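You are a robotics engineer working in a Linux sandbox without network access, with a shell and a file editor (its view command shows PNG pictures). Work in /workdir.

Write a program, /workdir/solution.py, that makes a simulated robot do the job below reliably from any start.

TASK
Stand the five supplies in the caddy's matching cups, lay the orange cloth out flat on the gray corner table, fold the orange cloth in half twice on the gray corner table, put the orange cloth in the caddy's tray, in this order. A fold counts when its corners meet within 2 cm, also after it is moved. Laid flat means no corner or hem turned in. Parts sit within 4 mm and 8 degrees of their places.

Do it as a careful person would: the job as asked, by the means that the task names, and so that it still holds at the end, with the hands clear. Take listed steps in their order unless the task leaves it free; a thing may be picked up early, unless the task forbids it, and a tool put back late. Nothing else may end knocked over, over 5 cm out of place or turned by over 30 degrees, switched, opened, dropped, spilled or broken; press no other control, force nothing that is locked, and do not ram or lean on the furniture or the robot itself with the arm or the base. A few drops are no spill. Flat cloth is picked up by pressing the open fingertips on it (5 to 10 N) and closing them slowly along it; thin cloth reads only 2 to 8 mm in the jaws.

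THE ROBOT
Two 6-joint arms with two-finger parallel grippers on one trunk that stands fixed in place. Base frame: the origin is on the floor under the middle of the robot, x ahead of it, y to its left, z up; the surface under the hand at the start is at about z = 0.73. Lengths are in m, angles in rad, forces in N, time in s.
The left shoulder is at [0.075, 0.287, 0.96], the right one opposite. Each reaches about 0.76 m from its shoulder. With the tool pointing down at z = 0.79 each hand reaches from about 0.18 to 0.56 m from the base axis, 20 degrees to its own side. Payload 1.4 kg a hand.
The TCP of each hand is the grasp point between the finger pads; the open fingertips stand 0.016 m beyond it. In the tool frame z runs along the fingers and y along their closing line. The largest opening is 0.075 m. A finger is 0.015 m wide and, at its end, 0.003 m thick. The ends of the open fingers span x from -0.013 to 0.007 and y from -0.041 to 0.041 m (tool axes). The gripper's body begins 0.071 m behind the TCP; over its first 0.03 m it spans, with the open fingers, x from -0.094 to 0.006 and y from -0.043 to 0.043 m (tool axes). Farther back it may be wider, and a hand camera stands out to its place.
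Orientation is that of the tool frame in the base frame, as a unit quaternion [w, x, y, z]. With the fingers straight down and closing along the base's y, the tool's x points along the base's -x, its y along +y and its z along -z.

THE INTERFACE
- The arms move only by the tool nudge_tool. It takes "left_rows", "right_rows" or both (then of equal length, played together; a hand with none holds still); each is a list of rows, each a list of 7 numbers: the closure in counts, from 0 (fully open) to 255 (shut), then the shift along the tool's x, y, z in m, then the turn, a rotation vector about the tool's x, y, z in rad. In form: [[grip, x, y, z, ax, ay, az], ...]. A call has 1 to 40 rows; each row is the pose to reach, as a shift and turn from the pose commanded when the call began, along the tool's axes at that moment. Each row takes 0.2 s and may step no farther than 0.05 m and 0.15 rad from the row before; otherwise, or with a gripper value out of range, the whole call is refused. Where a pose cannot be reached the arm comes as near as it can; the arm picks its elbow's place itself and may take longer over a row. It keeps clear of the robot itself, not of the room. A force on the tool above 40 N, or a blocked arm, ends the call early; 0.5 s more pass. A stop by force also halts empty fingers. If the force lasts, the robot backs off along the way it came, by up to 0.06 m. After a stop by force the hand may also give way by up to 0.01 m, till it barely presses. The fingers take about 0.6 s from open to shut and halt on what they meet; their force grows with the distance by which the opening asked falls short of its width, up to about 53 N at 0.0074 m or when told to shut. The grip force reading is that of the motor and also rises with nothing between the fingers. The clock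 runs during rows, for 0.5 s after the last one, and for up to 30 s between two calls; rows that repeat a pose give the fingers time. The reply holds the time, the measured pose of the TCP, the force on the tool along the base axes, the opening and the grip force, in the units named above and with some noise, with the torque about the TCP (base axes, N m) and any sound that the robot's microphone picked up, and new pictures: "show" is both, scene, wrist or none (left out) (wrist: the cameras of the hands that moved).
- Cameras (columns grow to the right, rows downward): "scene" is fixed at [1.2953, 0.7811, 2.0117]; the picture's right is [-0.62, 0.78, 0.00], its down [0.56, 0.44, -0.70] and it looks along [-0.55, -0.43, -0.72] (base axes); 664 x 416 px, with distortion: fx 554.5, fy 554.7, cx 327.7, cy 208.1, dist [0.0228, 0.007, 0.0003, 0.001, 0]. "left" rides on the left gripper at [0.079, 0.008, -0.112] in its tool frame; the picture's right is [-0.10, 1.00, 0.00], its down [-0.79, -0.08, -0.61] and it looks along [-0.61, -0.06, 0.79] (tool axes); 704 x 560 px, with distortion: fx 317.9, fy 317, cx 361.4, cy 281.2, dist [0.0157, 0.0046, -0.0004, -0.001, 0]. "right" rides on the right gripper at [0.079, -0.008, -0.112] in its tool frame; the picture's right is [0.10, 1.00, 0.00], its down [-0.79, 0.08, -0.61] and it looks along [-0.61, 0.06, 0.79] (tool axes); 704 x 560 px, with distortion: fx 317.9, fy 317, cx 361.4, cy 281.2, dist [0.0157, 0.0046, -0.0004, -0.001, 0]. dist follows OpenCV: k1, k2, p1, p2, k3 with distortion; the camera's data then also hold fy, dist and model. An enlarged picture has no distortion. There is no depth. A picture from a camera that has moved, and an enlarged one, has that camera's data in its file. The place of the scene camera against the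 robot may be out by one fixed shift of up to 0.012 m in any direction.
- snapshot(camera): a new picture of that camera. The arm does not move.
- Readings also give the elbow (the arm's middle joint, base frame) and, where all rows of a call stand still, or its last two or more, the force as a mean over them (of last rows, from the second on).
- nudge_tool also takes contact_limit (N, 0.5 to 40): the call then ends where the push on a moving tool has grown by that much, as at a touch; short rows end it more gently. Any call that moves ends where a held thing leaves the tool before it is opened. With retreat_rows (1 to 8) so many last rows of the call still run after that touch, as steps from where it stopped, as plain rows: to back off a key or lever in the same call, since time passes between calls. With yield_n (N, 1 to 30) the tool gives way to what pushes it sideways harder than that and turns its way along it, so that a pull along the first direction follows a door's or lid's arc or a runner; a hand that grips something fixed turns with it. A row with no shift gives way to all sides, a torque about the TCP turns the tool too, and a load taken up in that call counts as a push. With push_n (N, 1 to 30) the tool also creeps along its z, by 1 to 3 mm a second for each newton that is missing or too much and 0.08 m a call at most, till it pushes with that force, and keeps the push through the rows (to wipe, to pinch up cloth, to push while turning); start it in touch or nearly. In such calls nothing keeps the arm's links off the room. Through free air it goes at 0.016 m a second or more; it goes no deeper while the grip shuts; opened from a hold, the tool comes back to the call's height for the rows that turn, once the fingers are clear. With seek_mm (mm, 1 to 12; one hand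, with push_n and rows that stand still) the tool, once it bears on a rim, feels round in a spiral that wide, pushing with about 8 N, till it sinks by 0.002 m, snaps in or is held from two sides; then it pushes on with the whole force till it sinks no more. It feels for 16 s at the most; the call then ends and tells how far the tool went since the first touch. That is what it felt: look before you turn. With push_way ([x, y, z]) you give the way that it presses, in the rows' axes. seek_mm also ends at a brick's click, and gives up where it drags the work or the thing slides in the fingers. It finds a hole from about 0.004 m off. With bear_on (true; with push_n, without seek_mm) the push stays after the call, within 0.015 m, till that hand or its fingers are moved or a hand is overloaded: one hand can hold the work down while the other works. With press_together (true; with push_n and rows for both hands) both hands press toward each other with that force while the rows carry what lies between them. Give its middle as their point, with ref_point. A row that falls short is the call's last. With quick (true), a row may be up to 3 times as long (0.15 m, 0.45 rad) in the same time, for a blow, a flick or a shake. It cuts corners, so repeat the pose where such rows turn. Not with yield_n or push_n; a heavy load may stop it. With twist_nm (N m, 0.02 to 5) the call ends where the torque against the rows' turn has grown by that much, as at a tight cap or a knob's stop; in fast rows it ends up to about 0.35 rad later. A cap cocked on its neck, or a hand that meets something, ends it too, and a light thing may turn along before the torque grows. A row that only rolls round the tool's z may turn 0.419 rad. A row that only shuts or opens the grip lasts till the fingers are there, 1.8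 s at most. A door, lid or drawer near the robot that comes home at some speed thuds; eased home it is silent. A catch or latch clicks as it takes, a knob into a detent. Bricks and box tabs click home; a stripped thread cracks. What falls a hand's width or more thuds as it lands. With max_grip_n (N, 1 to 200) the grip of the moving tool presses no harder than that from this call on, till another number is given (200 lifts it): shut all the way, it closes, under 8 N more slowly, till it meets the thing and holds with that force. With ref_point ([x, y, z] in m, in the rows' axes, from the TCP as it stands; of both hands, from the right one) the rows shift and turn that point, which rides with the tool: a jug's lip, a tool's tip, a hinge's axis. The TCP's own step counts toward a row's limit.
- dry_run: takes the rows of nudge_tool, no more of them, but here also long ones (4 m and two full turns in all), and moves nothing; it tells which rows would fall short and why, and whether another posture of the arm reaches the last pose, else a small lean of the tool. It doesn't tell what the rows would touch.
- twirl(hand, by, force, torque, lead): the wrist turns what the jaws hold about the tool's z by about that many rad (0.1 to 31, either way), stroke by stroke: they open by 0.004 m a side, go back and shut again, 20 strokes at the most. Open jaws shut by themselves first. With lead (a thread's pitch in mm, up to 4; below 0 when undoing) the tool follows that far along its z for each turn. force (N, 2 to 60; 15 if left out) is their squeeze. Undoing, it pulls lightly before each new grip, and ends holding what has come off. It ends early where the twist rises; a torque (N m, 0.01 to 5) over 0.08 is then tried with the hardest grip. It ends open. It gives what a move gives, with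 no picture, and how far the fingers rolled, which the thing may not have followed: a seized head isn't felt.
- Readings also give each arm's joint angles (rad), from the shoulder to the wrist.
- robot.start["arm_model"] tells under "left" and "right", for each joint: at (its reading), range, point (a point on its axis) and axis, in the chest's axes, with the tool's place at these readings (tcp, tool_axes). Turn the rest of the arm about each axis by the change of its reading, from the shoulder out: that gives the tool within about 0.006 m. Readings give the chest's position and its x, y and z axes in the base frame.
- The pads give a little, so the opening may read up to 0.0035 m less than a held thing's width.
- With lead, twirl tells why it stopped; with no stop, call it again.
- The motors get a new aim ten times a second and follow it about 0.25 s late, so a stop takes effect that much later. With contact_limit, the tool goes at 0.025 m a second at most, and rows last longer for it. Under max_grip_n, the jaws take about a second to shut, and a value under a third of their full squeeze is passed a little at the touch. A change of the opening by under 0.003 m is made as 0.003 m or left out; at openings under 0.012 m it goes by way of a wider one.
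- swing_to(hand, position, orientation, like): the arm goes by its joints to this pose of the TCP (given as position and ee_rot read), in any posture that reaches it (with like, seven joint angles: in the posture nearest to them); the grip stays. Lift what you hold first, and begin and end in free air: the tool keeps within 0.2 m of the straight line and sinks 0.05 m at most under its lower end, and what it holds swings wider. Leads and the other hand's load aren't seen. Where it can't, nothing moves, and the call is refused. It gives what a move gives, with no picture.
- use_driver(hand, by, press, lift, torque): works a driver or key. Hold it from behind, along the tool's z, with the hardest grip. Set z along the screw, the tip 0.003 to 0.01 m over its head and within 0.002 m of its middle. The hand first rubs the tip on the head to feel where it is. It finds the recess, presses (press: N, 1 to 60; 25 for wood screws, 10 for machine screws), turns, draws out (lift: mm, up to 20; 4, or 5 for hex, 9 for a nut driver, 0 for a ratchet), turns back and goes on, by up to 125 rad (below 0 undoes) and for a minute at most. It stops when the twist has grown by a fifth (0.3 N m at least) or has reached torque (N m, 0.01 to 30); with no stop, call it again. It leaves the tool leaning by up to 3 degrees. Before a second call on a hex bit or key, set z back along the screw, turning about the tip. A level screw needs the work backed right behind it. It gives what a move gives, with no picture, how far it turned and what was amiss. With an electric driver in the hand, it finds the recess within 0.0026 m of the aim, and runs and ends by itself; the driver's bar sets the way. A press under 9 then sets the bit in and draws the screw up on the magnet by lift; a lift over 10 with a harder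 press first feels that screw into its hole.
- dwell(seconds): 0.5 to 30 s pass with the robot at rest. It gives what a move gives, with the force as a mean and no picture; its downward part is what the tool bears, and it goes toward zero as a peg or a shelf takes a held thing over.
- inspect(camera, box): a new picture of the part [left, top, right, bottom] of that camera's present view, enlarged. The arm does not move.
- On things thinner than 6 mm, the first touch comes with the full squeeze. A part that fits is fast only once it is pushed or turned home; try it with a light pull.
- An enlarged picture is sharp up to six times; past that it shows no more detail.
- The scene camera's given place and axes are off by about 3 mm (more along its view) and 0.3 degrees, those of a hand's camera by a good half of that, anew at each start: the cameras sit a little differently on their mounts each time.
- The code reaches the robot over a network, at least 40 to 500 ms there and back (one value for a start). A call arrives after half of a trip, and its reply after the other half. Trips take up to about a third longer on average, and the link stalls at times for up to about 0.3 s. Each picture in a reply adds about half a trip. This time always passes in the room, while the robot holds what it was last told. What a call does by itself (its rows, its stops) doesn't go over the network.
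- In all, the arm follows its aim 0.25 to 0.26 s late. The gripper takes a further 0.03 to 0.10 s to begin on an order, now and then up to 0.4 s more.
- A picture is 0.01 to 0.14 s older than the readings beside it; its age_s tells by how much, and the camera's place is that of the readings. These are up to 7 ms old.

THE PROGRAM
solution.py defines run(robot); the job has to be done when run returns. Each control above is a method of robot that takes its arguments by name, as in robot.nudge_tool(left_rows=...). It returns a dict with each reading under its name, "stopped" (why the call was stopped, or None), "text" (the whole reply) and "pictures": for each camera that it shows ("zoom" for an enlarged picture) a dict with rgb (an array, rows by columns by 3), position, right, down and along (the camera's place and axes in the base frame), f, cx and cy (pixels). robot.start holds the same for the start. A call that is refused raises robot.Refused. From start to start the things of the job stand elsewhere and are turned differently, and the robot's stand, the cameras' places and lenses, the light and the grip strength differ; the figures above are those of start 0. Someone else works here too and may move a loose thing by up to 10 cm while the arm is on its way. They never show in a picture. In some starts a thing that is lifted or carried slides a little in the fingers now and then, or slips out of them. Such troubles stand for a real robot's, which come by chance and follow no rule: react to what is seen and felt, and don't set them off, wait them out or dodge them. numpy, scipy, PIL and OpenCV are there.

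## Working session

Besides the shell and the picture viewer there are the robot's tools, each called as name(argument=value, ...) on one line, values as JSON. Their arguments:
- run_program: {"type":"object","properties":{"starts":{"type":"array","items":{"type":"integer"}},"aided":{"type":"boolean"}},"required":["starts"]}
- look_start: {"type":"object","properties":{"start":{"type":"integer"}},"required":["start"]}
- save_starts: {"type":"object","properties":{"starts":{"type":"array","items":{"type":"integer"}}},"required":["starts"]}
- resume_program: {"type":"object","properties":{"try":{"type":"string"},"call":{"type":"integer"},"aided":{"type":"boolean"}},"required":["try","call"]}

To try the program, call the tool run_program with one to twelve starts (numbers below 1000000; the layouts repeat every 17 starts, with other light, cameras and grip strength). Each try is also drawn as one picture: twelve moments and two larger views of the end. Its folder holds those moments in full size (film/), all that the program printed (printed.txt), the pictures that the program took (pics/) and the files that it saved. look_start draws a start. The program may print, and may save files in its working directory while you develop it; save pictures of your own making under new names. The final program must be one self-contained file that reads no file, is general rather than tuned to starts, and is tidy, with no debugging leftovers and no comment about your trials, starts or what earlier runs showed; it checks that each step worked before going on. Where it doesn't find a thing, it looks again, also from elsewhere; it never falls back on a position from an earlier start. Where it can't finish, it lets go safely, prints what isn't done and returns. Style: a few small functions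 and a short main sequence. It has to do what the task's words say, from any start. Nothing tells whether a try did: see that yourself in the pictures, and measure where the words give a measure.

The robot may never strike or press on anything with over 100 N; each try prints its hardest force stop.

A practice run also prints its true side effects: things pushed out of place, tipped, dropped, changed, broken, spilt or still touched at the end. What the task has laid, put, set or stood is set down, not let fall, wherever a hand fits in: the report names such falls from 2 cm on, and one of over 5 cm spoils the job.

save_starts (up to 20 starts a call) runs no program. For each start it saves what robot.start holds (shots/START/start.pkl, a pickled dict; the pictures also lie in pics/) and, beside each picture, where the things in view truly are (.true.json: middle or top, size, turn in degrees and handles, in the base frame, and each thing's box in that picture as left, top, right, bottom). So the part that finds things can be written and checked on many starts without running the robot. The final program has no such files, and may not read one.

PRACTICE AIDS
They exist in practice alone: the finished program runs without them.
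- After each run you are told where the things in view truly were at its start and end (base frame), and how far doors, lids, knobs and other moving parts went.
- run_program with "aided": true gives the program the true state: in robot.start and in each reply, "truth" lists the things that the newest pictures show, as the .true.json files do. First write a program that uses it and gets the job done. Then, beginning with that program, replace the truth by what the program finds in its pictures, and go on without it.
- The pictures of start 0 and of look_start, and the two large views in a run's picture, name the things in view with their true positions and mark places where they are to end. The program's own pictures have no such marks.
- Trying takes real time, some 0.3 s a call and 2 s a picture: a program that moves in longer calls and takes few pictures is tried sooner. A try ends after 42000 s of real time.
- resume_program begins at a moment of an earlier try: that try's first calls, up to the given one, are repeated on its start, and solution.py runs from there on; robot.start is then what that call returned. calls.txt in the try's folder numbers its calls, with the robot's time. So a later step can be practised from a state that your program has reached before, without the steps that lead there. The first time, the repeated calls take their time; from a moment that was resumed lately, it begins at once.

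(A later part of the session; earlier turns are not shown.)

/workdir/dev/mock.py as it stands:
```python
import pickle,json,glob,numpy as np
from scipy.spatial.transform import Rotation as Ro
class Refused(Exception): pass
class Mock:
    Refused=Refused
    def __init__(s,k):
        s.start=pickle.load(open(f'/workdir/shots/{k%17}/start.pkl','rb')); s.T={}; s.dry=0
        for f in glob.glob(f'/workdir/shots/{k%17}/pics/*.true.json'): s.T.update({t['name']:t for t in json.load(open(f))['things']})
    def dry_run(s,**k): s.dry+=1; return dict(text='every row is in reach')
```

```bash
cd /workdir; cat dev/sim.py dev/x19.py dev/hv.py dev/lint.py; ls runs | tail -40; cat runs/033_start144/printed.txt; cat runs/034*/printed.txt
```

```text
"""Kinematic stand-in for the robot: ideal moves, flat drawing of the cloth."""
import sys,os,pickle,numpy as np,cv2; sys.path.insert(0,'/workdir/dev')
from mock import Mock
from scipy.spatial.transform import Rotation as Ro
class Sim(Mock):
    def __init__(s,k,M):
        super().__init__(k); s.M=M; s.r={a:b for a,b in s.start.items() if a!='pictures'}; s.arms={d:M.Arm(d,s.start,np.zeros(12)) for d in('left','right')}
        s.mount={d:(s.start['pictures'][d],a.reading) for d,a in s.arms.items()}; s.poly=np.array(s.T['orange cloth']['own_corners']); s.poly[:,2]=.732; s.short=[]
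    def nudge_tool(s,show=None,**k):
        M=s.M; pics={}
        for d,a in s.arms.items():
            if d+'_rows' not in k: continue
            p,R=a.reading; rows=np.array(k[d+'_rows']); st=np.diff(np.r_[np.zeros((1,6)),rows[:,1:]],axis=0); assert len(rows)<=40 and M.norm(st[:,:3]).max()<.0501
            for row in rows:
                pose=p+R@row[1:4],R@M.turn(row[4:]); q=a.solve(pose,a.q,0)
                if q is None: s.short.append((d,pose[0].round(3).tolist(),round(s.r['t']))); q=a.solve(pose,None,0)
                if q is not None: a.q=q
            a.reading=pose; x,y,z,w=Ro.from_matrix(pose[1]).as_quat(); J=np.zeros(7); J[a.JOINTS]=a.q
            s.r.update({d+'_position':pose[0],d+'_ee_rot':[w,x,y,z],d+'_joint angles':J,d+'_width':max(.002,.075*(1-row[0]/255))}); a.read(s.r)
            if show:
                c,(p0,R0)=s.mount[d]; W=lambda pose:pose[1]@R0.T; pic=dict(c,position=pose[0]+W(pose)@(c['position']-p0),**{n:W(pose)@c[n] for n in('right','down','along')}); pic.pop('dist',0)
                t=a.pose; H,Wd=c['rgb'].shape[:2]; u,v=np.meshgrid(np.arange(Wd),np.arange(H)); ray=(pic['along']+((u-c['cx'])/c['f'])[...,None]*pic['right']+((v-c['cy'])/c['f'])[...,None]*pic['down'])@(W(t)@W(pose).T).T
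                e=t[0]+W(t)@(c['position']-p0); G=e+ray*((.732-e[2])/np.minimum(ray[...,2:],-.01)); sg=np.array([np.cross(b-a_,G-a_)[...,2] for a_,b in zip(s.poly,np.roll(s.poly,-1,0))])
                im=np.full((H,Wd,3),150,np.uint8); im[(sg>0).all(0)|(sg<0).all(0)]=(240,130,30); pic['rgb']=im; pics[d]=pic
        s.r['t']+=.5+.2*len(rows); return dict(s.r,stopped=None,text='',pictures=pics,truth=[])
    def snapshot(s,camera): return dict(truth=[dict(name='orange cloth',own_corners=s.poly,lies_open=1,top_z=.73)],pictures=s.start['pictures'])
    def inspect(s,**k): return dict(truth=s.snapshot(0)['truth'],pictures=dict(zoom=dict(rgb=np.zeros((4,4,3),np.uint8))))
def setup(k):
    os.makedirs(f'/tmp/sim_start{k}',exist_ok=True); os.chdir(f'/tmp/sim_start{k}'); os.system('rm -f *'); import importlib.util as I
    sp=I.spec_from_file_location('sol','/workdir/solution.py'); M=I.module_from_spec(sp); sp.loader.exec_module(M); S=Sim(k,M); M.dump=lambda *a,**k:0
    def begin(robot):
        rig=M.Rig(robot); g=S.T['green caddy']; rig.state[:3]=*g['centre'][:2],np.radians(g['yaw']); rig.set_fingers(rig.arms,0); M.park(rig,*rig.arms); return rig
    M.begin=begin; slide=M.slide; drape=M.drape
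    def t(rig,cloth,goal,yaw): slide(rig,cloth,goal,yaw); S.poly=M.level(goal,.732)+(S.poly-S.poly.mean(0))@M.turn((yaw-cloth.yaw)*M.UP).T
    def rect(r,l,v): S.poly=np.array([r,l,l+v,r+v]); S.poly[:,2]=.732
    def d(rig,cloth,*a):
        h=drape(rig,cloth,*a); mid=np.mean(h.ends,0); w=cloth.sides[1]/2; rect(mid+[-.14,-w,0],mid+[-.14,w,0],np.array([.145,0,0])); return h
    def fan(rig,name,c):
        M.log(name); o,a=rig.caddy
        return (o+a@[.065,-.095,0],M.unit(a@[1,-1,0])) if name in('tray','last') else (S.poly[0]*1,M.unit(np.array([-1.,-1,0])))
    M.fan=fan; M.slide=t; M.drape=d; M.Rig.press=lambda *a:None
    return M,S
if __name__=='__main__':
    for k in map(int,sys.argv[1:]):
        M,S=setup(k); M.run(S); L=open('log.txt').read().split('\n')[:-1]; print(k,k%17,L[-1].split()[1],'t',round(S.r['t']),'short',S.short[:1],len(S.short),[l[4:] for l in L if 'None' in l or 'no tray' in l],flush=True)
import sys; sys.path.insert(0,'/workdir/dev')
from sim import *
from scipy.optimize import linprog
from scipy.spatial import ConvexHull
def depth(A,B):
    E=np.r_[ConvexHull(A).equations,ConvexHull(B).equations]; r=linprog([0,0,0,1],A_ub=np.c_[E[:,:3],-np.ones(len(E))],b_ub=-E[:,3],bounds=[(None,None)]*4); return 2*r.x[3]
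for k in map(int,sys.argv[1:]):
    M,S=setup(k); G=[]; Z=.732; mv=M.mv
    def m(rig,paths,**kw):
        for i in range(len(list(paths.values())[0])):
            mv(rig,{a:[p[i]] for a,p in paths.items()},**kw); a,b=[x.shapes() for x in rig.arms]
            if M.norm(rig.left.pose[0]-rig.right.pose[0])<.25: G.append((*min((round(1e3*depth(p,q)),i,j) for i,p in enumerate(a) for j,q in enumerate(b)),round(S.r["t"])))
    M.mv=m
    def c(rig,name,c,rad=0):
        M.DBG['top']=0; A,B=S.poly[np.argsort(S.poly[:,1])[2:]]
        if A[0]>B[0]: A,B=B,A
        if name in('apex','late','down'): A=M.tip(rig.left,-1)+[0,.02,.025]; B=np.array([.48,.32,Z])
        return np.array([A,A,B,B])
    M.corners=c
    def resumed(robot):
        rig=M.begin(robot); S.poly=np.array([[.385,.075,Z],[.53,.075,Z],[.53,.375,Z],[.385,.375,Z]])
        for s in rig.supplies: s.done=True
        return rig
    M.resumed=resumed; sc=M.scoop
    def scoop(*a): sc(*a); S.poly[:,1]-=.042
    M.scoop=scoop
    M.run(S); L=open('log.txt').read().split('\n'); print(k%17,round(S.r['t']),L[-2].split()[1],S.short[:2],[g for g in G if g[0]<10],[l for l in L if 'no ' in l or 'MOVE' in l],flush=True)
    if len(sys.argv)==2: print(*L,sep='\n')
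"""hv.py cols scale run side t0 t1 [more triples]: hand views with true corners"""
import sys; sys.path.insert(0,'/workdir/dev')
import pickle,numpy as np,cv2,importlib.util as I
import prog as M
def views(run):
    f=open(f'/workdir/runs/{run}/views.pkl','rb')
    while 1:
        try: e=pickle.load(f)
        except EOFError: return
        v=M.View.__new__(M.View); v.__dict__.update(e['view']); a=M.Arm.__new__(M.Arm); a.__dict__.update(e['view']['arm']); v.arm=a
        v.rgb=cv2.imdecode(e['jpg'],1); v.whole=cv2.imdecode(e['whole'],0); v.maps={}; v.free=v.without([]).free
        t=next((t for t in e['truth'] or [] if t['name']=='orange cloth'),None); v.C=np.array(t['own_corners']) if t else None; v.t=e['t']; v.e=e; yield v
def sheet(ims,cols,scale,out='/workdir/dev/s1.png'):
    ims=[cv2.resize(i,None,fx=scale,fy=scale,interpolation=cv2.INTER_AREA) for i in ims]; ims+=[ims[0]*0]*(-len(ims)%cols)
    cv2.imwrite(out,np.vstack([np.hstack(ims[i:i+cols]) for i in range(0,len(ims),cols)]))
def drawn(v,label):
    im=v.rgb[...,::-1].copy()
    if v.C is not None:
        for p in v.project(v.C): cv2.circle(im,tuple(int(np.clip(x,-9999,9999)) for x in p),3,(255,0,0),1)
    cv2.putText(im,label,(5,25),0,.8,(0,255,255),2); return im
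if __name__=='__main__':
    cols,scale=int(sys.argv[1]),float(sys.argv[2]); ims=[]
    for spec in sys.argv[3:]:
        run,side,a,b=spec.split(':'); ims+=[drawn(v,f'{run[-6:]} {v.arm.side} {v.t:.0f}') for v in views(run) if v.arm.side[0] in side and float(a)<=v.t<=float(b)]
    sheet(ims,cols,scale)
import sys,symtable,builtins
src=open(sys.argv[1]).read(); top=symtable.symtable(src,'x','exec'); G={s.get_name() for s in top.get_symbols() if s.is_assigned() or s.is_imported() or s.is_namespace()}
def walk(t):
    for s in t.get_symbols():
        if s.is_global() and s.is_referenced() and s.get_name() not in G and not hasattr(builtins,s.get_name()): print('undefined',s.get_name(),'in',t.get_name())
    for c in t.get_children(): walk(c)
walk(top)
028_start144
029_start144
030_start0
030_start108
030_start126
030_start144
030_start162
030_start18
030_start180
030_start198
030_start36
030_start54
030_start72
030_start90
031_start0
031_start108
031_start126
031_start144
031_start162
031_start18
031_start180
031_start198
031_start36
031_start54
031_start72
031_start90
032_start0
032_start108
032_start126
032_start144
032_start162
032_start18
032_start180
032_start198
032_start36
032_start54
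032_start72
032_start90
033_start144
034_start144
```

```bash
cd /workdir; cat runs/033_start144/log.txt; echo; cat runs/034_start144/log.txt; echo; cat runs/032_start144/log.txt; ls runs/033_start144; nproc; free -g
```

```text
136 one sides [150,304,150,294] mid [457,224] yaw -1
161 turned sides [311,158,290,153] mid [576,292] yaw -14
180 turned sides [313,156,300,151] mid [563,291] yaw -8
180 strip [[4,-10],[-2,5]] top 16
207  scoop rest [0,-9,4] 8 left went [5,-27,0] tip [0,0,0] corners [[3,-27],[-4,2],[-5,1],[3,-28]]
216  shut 2.3 [0,6,7]
222  tunnel [438,224,39] yaw -2 A [[-38,122,-34],[-39,131,-38]]
229 MOVE stopped in row 5 (left hand): the force on the tool passed its limit at 40 N (the readings
230  in [-10,0,4] [-7,0,4] 0 A [[0,-5,2],[0,4,-2]]
233 MOVE fell short
235  traced [-12,-34,4] 4 A [[-13,50,4],[-14,60,-2]]
240  clamped 2.7 A [[-12,22,18],[-13,35,15]] R [5,-103,14] [('left',2),('left',2)]
247  apex [326,300,97] B [500,328] T [[10,24,26],[7,36,26]] [2.3,2.3] 
252  late B [3,-1] flap 27 T [[12,34,25],[14,22,25]]
256  down B [8,-2] tip [-32,-31,15] T [[-19,-13,39],[-19,1,40]] 
264 opened =20/20 [[4,-1,1],[3,11,3],[-2,-9,1],[-6,-2,2]] top 23
270 fold2 =20/20 [[4,-1,1],[3,11,3],[-2,-9,1],[-6,-2,2]] top 23

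274 packet =20/20 [[4,-1,1],[3,11,3],[-2,-9,1],[-6,-2,2]] top 23
274  packet [141,161,135,160] [424,166] 81
297  scoop rest [-2,-10,4] 6 left went [0,50] [12,-50,0] tip [0,0,0] corners [[11,-46],[11,-45],[11,-46],[10,-46]]
306  shut 3.0 [-2,8,8] 
314 lifted =17/17 [[5,-3,1],[3,10,3],[-2,-7,1],[-6,0,2]] top 64
314   tip [420,165,48] 
317 gate =18/18 [[5,-2,1],[2,11,3],[-2,-8,1],[-6,-1,2]] top 68
317   tip [322,-45,49] [('carry',1)]
320 wall =14/14 [[6,-5,1],[3,9,3],[-2,-4,1],[-6,1,2]] top 68
320   tip [306,-145,49] 
324 in =13/13 [[6,-7,5],[4,6,8],[-3,1,5],[-5,0,7]] top 39
324   tip [306,-235,17] 
326 opened =14/14 [[6,-7,5],[4,6,7],[-4,1,5],[-6,1,7]] top 30
328 out =14/14 [[6,-7,5],[4,6,7],[-4,1,5],[-6,1,7]] top 28
333 tray =14/14 [[6,-7,5],[4,6,7],[-4,1,5],[-6,1,7]] top 28
333  K [-98,83,6]

46 one A two C release 24 depth 30
80  tilts [17,17] twist [0,0] yaw -8 [395,89]
94  nip R 40 (305,6) [11] [[1,5,5]] [2.3] drawn [24,-18,-2,0] [-10,-9,-10,-8]
108  nip L 46 (306,2) [11] [[0,1,3]] [2.3] drawn [20,-16,21,-20] [0,0,1,0]
112  hang (51,17) (55,17) span 257 [1.9,2.3]
112 hang1 [[-1,4,-8],[-16,6,-11]] top 176
128 fold1 [[1,4,-1],[4,5,-4]] top 16
137 one sides [148,304,148,294] mid [457,223] yaw -1
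162 turned sides [294,147,304,148] mid [380,136] yaw -5
164 strip [[-3,1],[-4,8]] top 16
169  tilts [34,34] twist [0,0] yaw -6 [378,79]
184  nip L 44 (307,6) [10] [[2,0,4]] [3.4] drawn [20,-20,21,-19] [18,17,18,18]
197  nip R 46 (301,2) [9] [[2,4,6]] [11.0] drawn [16,-19,19,-19] [0,10,1,11]
201  hang (51,34) (55,34) span 82 [8.4,3.0]
201 hang2 =49/49 [[-22,0,46],[-21,8,39],[17,-8,40],[27,-1,46]] top 186
208  low (41,34) (41,34)
208 held2 =48/48 [[-27,5,1],[-8,14,1],[18,-13,1],[18,-6,1]] top 31
219 fold2 =49/49 [[-28,5,1],[-9,14,1],[18,-13,1],[18,-5,1]] top 30
227 packet sides [145,164,128,157] mid [493,125] yaw -5
227 spot [530,125] 0
227  nose [410,54] [429,217] len 155
259  scoop r 37 h 4 tip [29,2,5] 3 moved [0,1] w 3.4 [41,-6,17] 
271 MOVE stopped in row 7 (left hand): the force on the tool passed its limit at 40 N (the readings
276  scoop l 37 h 3 tip [-5,-2,4] -1 moved [-4,4] w 2.3 [5,0,21] 
284  hang 55 55 [3.4,2.3] [[10,10,-138],[-5,1,-128],[26,-23,-139],[49,-12,-129]]
291 aheld =35/28 [[-7,8,5],[3,13,27],[-3,-15,26],[7,-7,34]] top 42
291  laid 80 52
294 MOVE fell short
300 tray =32/27 [[-6,9,5],[6,12,27],[-4,-14,26],[4,-5,33]] top 35
calls.txt
film
film.png
log.txt
pics
printed.txt
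solution.py
trace.txt
views.pkl
z01_strip.jpg
z02_rest.jpg
z03_slid.jpg
z04_shut.jpg
z05_tunnel.jpg
z06_before.jpg
z07_in.jpg
z08_traced.jpg
z09_clamped.jpg
z10_apex.jpg
z11_late.jpg
z12_down.jpg
z13_rightout.jpg
z14_opened.jpg
z15_fold2.jpg
2
               total        used        free      shared  buff/cache   available
Mem:               3           0           3           0           0           3
Swap:              0           0           0
```

```bash
cd /workdir; python dev/hv.py 4 0.5 033_start144:lr:215:330; sed -n 70,170p src/b_find.py
```

```text
        for reach in 4, 3, 2:
            edges = [trace(view, at.reshape(-1, 2), unit(np.roll(at, -1, 1) - np.roll(at, 1, 1)).reshape(-1, 2), reach)
                     for view in views for at in [loops(view, found)]]

            def misses(x):
                off = [((loops(view, x).reshape(-1, 2) - at) * normals).sum(1)[ok] for view, (at, normals, ok) in zip(views, edges)]
                return np.r_[np.concatenate([np.sign(d) * np.sqrt(np.log1p((4 * d / reach) ** 2)) for d in off]), root @ (x - place)]

            found = least_squares(misses, found, x_scale=np.sqrt(np.diag(cov)), max_nfev=8).x
        found[3:] = unit(found[3:])
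        return found, np.array([self.match(view, found[None], 1.5)[0] for view in views])

    def seam_depth(self, view, place):
        """How dark a line shows where the cap's seam would be."""
        near = unit(np.cross(place[3:], np.cross(view.eye - place[:3], place[3:])))
        ring = self.radius * turn(np.linspace(-.7, .7, 9)[:, None] * place[3:]) @ near
        pixels = view.project(place[:3] + ring + (self.seam + np.arange(-.006, .006, .0005))[:, None, None] * place[3:])
        bright = (sample(np.float32(view.rgb.max(2)), pixels) * sample(view.free, pixels)).mean(1)
        return (np.minimum(bright[:-10], bright[10:]) - bright[5:-5]).max()

    def find(self, views, caddy):
        """Searches the views for it, standing or lying, and notes its place if it is there."""
        cell = .005
        grid = plane(TABLE + .018, cell)
        votes, count = 0, .7
        for view in views:
            pixels = view.project(grid)
            votes, count = votes + sample(view.colour(self.colour), pixels), count + sample(view.free, pixels)
        votes = np.float32(votes / count * (norm((grid - self.in_cup(caddy)[:3])[..., :2]) > self.radius + .015))
        peaks = cv2.GaussianBlur(votes, (0, 0), .7 * self.radius / cell) - cv2.GaussianBlur(votes, (0, 0), 3 * self.radius / cell)
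        results = []
        for _ in range(6 if self.colour == 'white' else 2):
            peak = grid.reshape(-1, 3)[peaks.argmax()]
            peaks[norm(grid - peak) < .04] = 0
            around = peak + plane(0, .006, (-.024, -.024), (.025, .025)).reshape(-1, 3)
            for headings in [None], np.arange(0, np.pi, .26):
                places = np.array([self.resting(point, heading) for point in around for heading in headings])
                scores = sum(self.match(view, places, 3) for view in views)
                results.append((scores.max(), places[scores.argmax()]))
        cov = np.diag([.005, .005, .004, .1, .1, .1]) ** 2
        fits = [self.fit(views, place, cov, (3, 3, 2, 2, 1.5, 1.5)) for _, place in sorted(results, key=lambda r: -r[0])[:2]]
        place, scores = max(fits, key=lambda fit: fit[1].sum())
        if (scores > .5).sum() >= 2:
            self.place = self.checked(views, place)[0]

    def checked(self, views, place):
        """Its place near the given one, with the cap's end told anew if it lies, and its match."""
        lean = .012 if place[5] > .995 else .05
        cov = np.diag([.006, .006, .003, lean, lean, lean]) ** 2
        axes = [UP] if place[5] > .995 else [place[3:]] if place[5] > .6 else [place[3:], -place[3:]]
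        fits = [self.fit(views, np.r_[place[:3], axis], cov, (4, 3, 3, 2, 2, 1.5)) for axis in axes]
        return max(fits, key=lambda fit: fit[1].sum() if len(self.sections) > 1 else sum(self.seam_depth(v, fit[0]) for v in views))


def body_axes(place):
    return frame_of(place[3:], way(heading_of(place[3:]) + np.pi / 2))


def new_supplies():
    return [Supply('oil bottle', 'blue', .070, .0105, .0515, .0065, .044),
            Supply('grease jar', 'yellow', .045, .021, .030, .021, .040),
            Supply('needle tube', 'red', .075, .008, .056, .008, .062),
            Supply('alcohol bottle', 'white', .095, .018, .077, .0113, .067),
            Supply('glue stick', 'purple', .085, .0125, .0665, .0125, .072)]


def soft_heap(views, caddy):
    """Points that fill what every view shows as teal cloth."""
    grid = np.concatenate([plane(z, .012).reshape(-1, 3) for z in np.arange(TABLE + .01, TABLE + .13, .015)])
    teal = sum(sample(cv2.morphologyEx(v.colour('teal'), cv2.MORPH_CLOSE, np.ones((15, 15))), v.project(grid)) for v in views)
    seen = sum(sample(v.free, v.project(grid)) for v in views)
    return grid[(seen > 1) & (teal > .8 * seen) & (norm((grid - caddy[0])[:, :2]) > .19)]


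def survey(rig, first=None):
    """Looks at one part of the table after another till every supply that is not in its cup has been seen."""
    arm, views = rig.right, []
    arm.opening = 0
    spots = [first] * (first is not None) + [(.44, -.5), (.29, -.53), rig.caddy[0], (.56, -.28), (.42, .08), (.3, -.7)]
    for spot in spots:
        point = level(spot, TABLE + .03)
        for swing in -.9, .9:
            heading = heading_of(point - arm.shoulder)
            if visit(rig, arm, (look_at(point, heading + swing * less, tilt, distance)
                                for less in (1, .6) for distance in (.4, .34) for tilt in (.2, .05, .35, .5, -.15))):
                views.append(rig.look(arm))
        for supply in rig.supplies:
            if not supply.done and len(views) > 1:
                supply.find(views[-6:], rig.caddy)
        if all(s.done or s.place is not None for s in rig.supplies):
            break
    if not len(rig.soft):
        rig.soft = soft_heap(views, rig.caddy)
```

```bash
cd /workdir; python dev/hv.py 4 0.5 033_start144:lr:198:262
```

```text
(no output)
```

View /workdir/dev/s1.png

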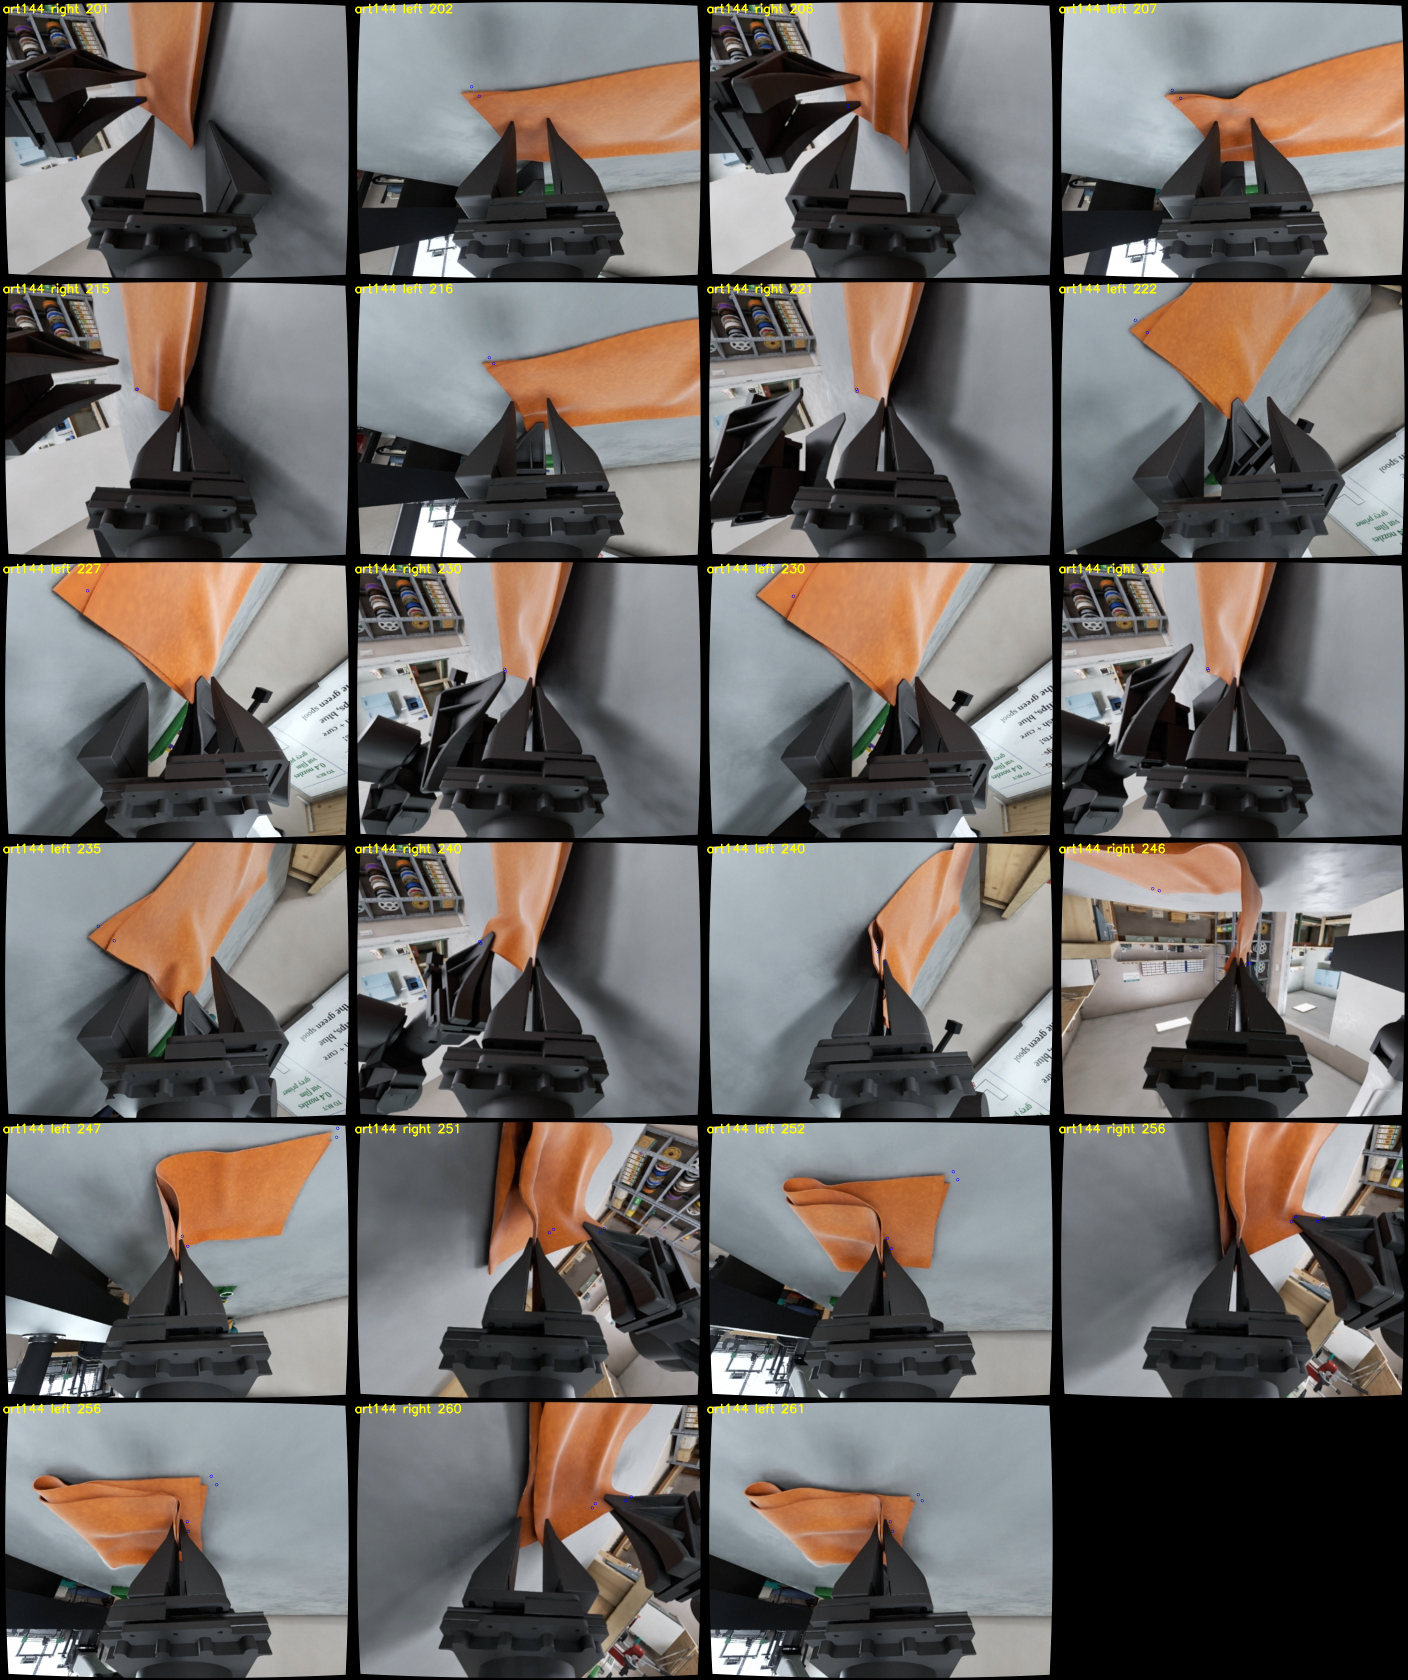

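```bash
cd /workdir; for r in runs/032_*; do echo $r $(grep -E "nip" $r/log.txt | head -2 | cut -c1-70 | tr '\n' '|') $(grep -E " hang \(" $r/log.txt | head -1) $(grep -E "one sides|turned" $r/log.txt | cut -d' ' -f4- | tr '\n' '|'); done; head -4 runs/032_start144/trace.txt | cut -c1-250; grep -o "w0\.00[0-9]* " runs/032_start144/trace.txt | sort | uniq -c; cat dev/state.py dev/mock.py
```

```text
runs/032_start0 96 nip R 40 (296,6) [10] [[-2,0,-1]] [2.3] drawn [18,-23,-1,0] [-7,-1|109 nip L 46 (303,1) [9] [[-2,0,3]] [2.3] drawn [16,-22,23,-17] [4,-3| 113 hang (51,17) (55,17) span 268 [2.1,2.1] [146,304,144,298] mid [456,231] yaw 0|[285,143,303,148] mid [374,149] yaw -5|
runs/032_start108 98 nip R 40 (300,6) [5] [[0,-2,2]] [2.0] drawn [21,-19,0,0] [-11,-10,|112 nip L 46 (304,2) [6] [[3,2,2]] [2.0] drawn [19,-15,18,-22] [-2,0,| 116 hang (47,21) (55,17) span 264 [2.0,2.0] [146,306,142,296] mid [454,279] yaw -1|[290,145,307,148] mid [387,180] yaw -13|
runs/032_start126 120 nip RL 40 (302,6) (304,-6) [6,13] [[-1,-3,1],[1,0,4]] [2.6,2.6] d|211 nip R 40 (298,-20) [12] [[2,0,1]] [2.3] drawn [5,2,7,2] [-8,-30,-| 125 hang (47,17) (55,17) span 274 [2.3,2.3] [150,300,148,292] mid [455,228] yaw -1|[292,141,304,146] mid [376,143] yaw -6|
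runs/032_start144 94 nip R 40 (305,6) [11] [[1,5,5]] [2.3] drawn [24,-18,-2,0] [-10,-9,|108 nip L 46 (306,2) [11] [[0,1,3]] [2.3] drawn [20,-16,21,-20] [0,0,| 112 hang (51,17) (55,17) span 257 [1.9,2.3] [148,304,148,294] mid [457,223] yaw -1|[294,147,304,148] mid [380,136] yaw -5|
runs/032_start162 108 nip R 40 (300,7) [8] [[-1,-3,1]] [2.5] drawn [21,-19,-1,0] [-9,-1|123 nip L 46 (300,2) [9] [[-2,2,2]] [2.3] drawn [20,-18,20,-20] [0,-1| 128 hang (51,17) (55,17) span 263 [2.3,2.1] [148,304,146,296] mid [455,232] yaw 0|[292,142,303,146] mid [376,150] yaw -2|
runs/032_start18 104 nip R 40 (303,8) [10] [[0,1,-1]] [2.4] drawn [18,-22,-1,1] [-7,-1|119 nip L 46 (307,2) [12] [[-1,1,4]] [2.4] drawn [16,-22,21,-16] [3,-| 124 hang (55,17) (55,17) span 273 [1.9,2.4] [150,306,142,302] mid [456,227] yaw -2|[292,146,306,146] mid [370,148] yaw 0|
runs/032_start180 104 nip R 40 (303,7) [12] [[-1,1,4]] [2.4] drawn [24,-19,-2,1] [-8,-8|119 nip L 46 (305,1) [11] [[-1,1,3]] [2.4] drawn [20,-18,20,-17] [3,1| 124 hang (51,17) (55,17) span 263 [1.9,2.2] [148,302,150,292] mid [458,229] yaw 0|[288,142,300,152] mid [381,154] yaw -1|
runs/032_start198 99 nip RL 40 (299,6) (305,-5) [10,14] [[1,-2,2],[-1,1,4]] [2.2,2.4] d|176 nip L 44 (306,8) [11] [[2,0,3]] [2.2] drawn [8,-4,23,-17] [7,5,18| 104 hang (51,17) (55,17) span 271 [2.0,2.2] [148,304,144,304] mid [456,226] yaw -1|[293,145,305,146] mid [383,132] yaw -7|
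runs/032_start36 94 nip R 40 (306,6) [11] [[1,2,1]] [2.3] drawn [21,-20,-1,0] [-9,-8,-|107 nip L 46 (313,2) [12] [[-3,0,5]] [2.6] drawn [18,-19,22,-17] [2,-| 111 hang (51,17) (55,17) span 273 [2.3,2.3] [150,308,146,310] mid [459,221] yaw -1|[298,154,306,150] mid [379,131] yaw -2|
runs/032_start54 101 nip RL 40 (308,6) (304,-5) [11,12] [[1,4,7],[3,1,3]] [2.2,2.5] dr|175 nip R 40 (301,-14) [12] [[2,3,7]] [2.2] drawn [1,0,5,-4] [-4,-2,-| 106 hang (51,17) (55,17) span 253 [1.9,2.2] [148,308,142,290] mid [456,225] yaw 2|[289,146,306,150] mid [380,140] yaw -9|
runs/032_start72 116 nip R 40 (304,7) [7] [[0,0,5]] [2.1] drawn [20,-20,0,-1] [-10,-10|134 nip L 46 (309,1) [12] [[2,3,4]] [2.3] drawn [18,-14,18,-22] [-1,0| 138 hang (43,17) (55,17) span 265 [2.1,2.1] [150,306,144,296] mid [459,263] yaw -0|[294,146,310,150] mid [380,179] yaw -1|
runs/032_start90 97 nip R 40 (299,6) [10] [[-1,2,1]] [2.2] drawn [21,-19,0,1] [-9,-9,-|112 nip L 46 (305,1) [10] [[2,1,5]] [2.5] drawn [18,-17,19,-27] [0,1,| 116 hang (51,17) (55,17) span 264 [2.2,2.2] [146,304,148,302] mid [454,229] yaw 0|[299,152,300,148] mid [369,152] yaw -2|
1 1.2 {'left_rows': 1, 'right_rows': 1} | l [0.267 0.06  0.993] q[0.76 0.29 1.44 1.41 1.57 0.76] w0.0 F[-1.0, -0.2, -0.2] | r [ 0.214 -0.511  0.984] q[-0.81  0.06  1.74  1.33  1.58 -0.81] w0.0 F[-0.1, 0.0, 0.3] 
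2 3.8 {'left_rows': 10, 'right_rows': 10} | l [0.278 0.42  1.02 ] q[-0.43  0.06  1.6   1.47  1.58 -0.43] w0.0 F[-4.2, -1.7, -3.2] | r [ 0.278 -0.421  1.019] q[-0.43  0.07  1.6   1.47  1.57 -0.43] w0.0 F[-0.7, -0.7, -1.1] 
3 7.7 {'left_rows': 16} | l [ 0.35  -0.083  0.953] q[ 0.92  0.62  1.11  0.99  1.56 -0.01] w0.0 F[-1.6, 3.7, -1.0] 
4 8.4 {'show': 'wrist', 'left_rows': 1} | l [ 0.35  -0.084  0.954] q[ 0.92  0.62  1.11  0.99  1.56 -0.01] w0.0 F[-2.8, 3.6, -1.5] 
      7 w0.0019 
     18 w0.0023 
      2 w0.0027 
      5 w0.003 
     10 w0.0034 
      6 w0.0084 
import sys,pickle,base64
f=open(f'/workdir/runs/{sys.argv[1]}/views.pkl','rb'); k=int(sys.argv[1].split('start')[1])
while 1:
    try: e=pickle.load(f)
    except EOFError: break
s=pickle.load(open(f'/workdir/shots/{k%17}/start.pkl','rb'))
print('STATE=%r'%base64.b64encode(pickle.dumps(dict(arm_model=s['arm_model'],state=e['state'].tolist(),cov=e['cov']))).decode())
import pickle,json,glob,numpy as np
from scipy.spatial.transform import Rotation as Ro
class Refused(Exception): pass
class Mock:
    Refused=Refused
    def __init__(s,k):
        s.start=pickle.load(open(f'/workdir/shots/{k%17}/start.pkl','rb')); s.T={}; s.dry=0
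        for f in glob.glob(f'/workdir/shots/{k%17}/pics/*.true.json'): s.T.update({t['name']:t for t in json.load(open(f))['things']})
    def dry_run(s,**k): s.dry+=1; return dict(text='every row is in reach')
```

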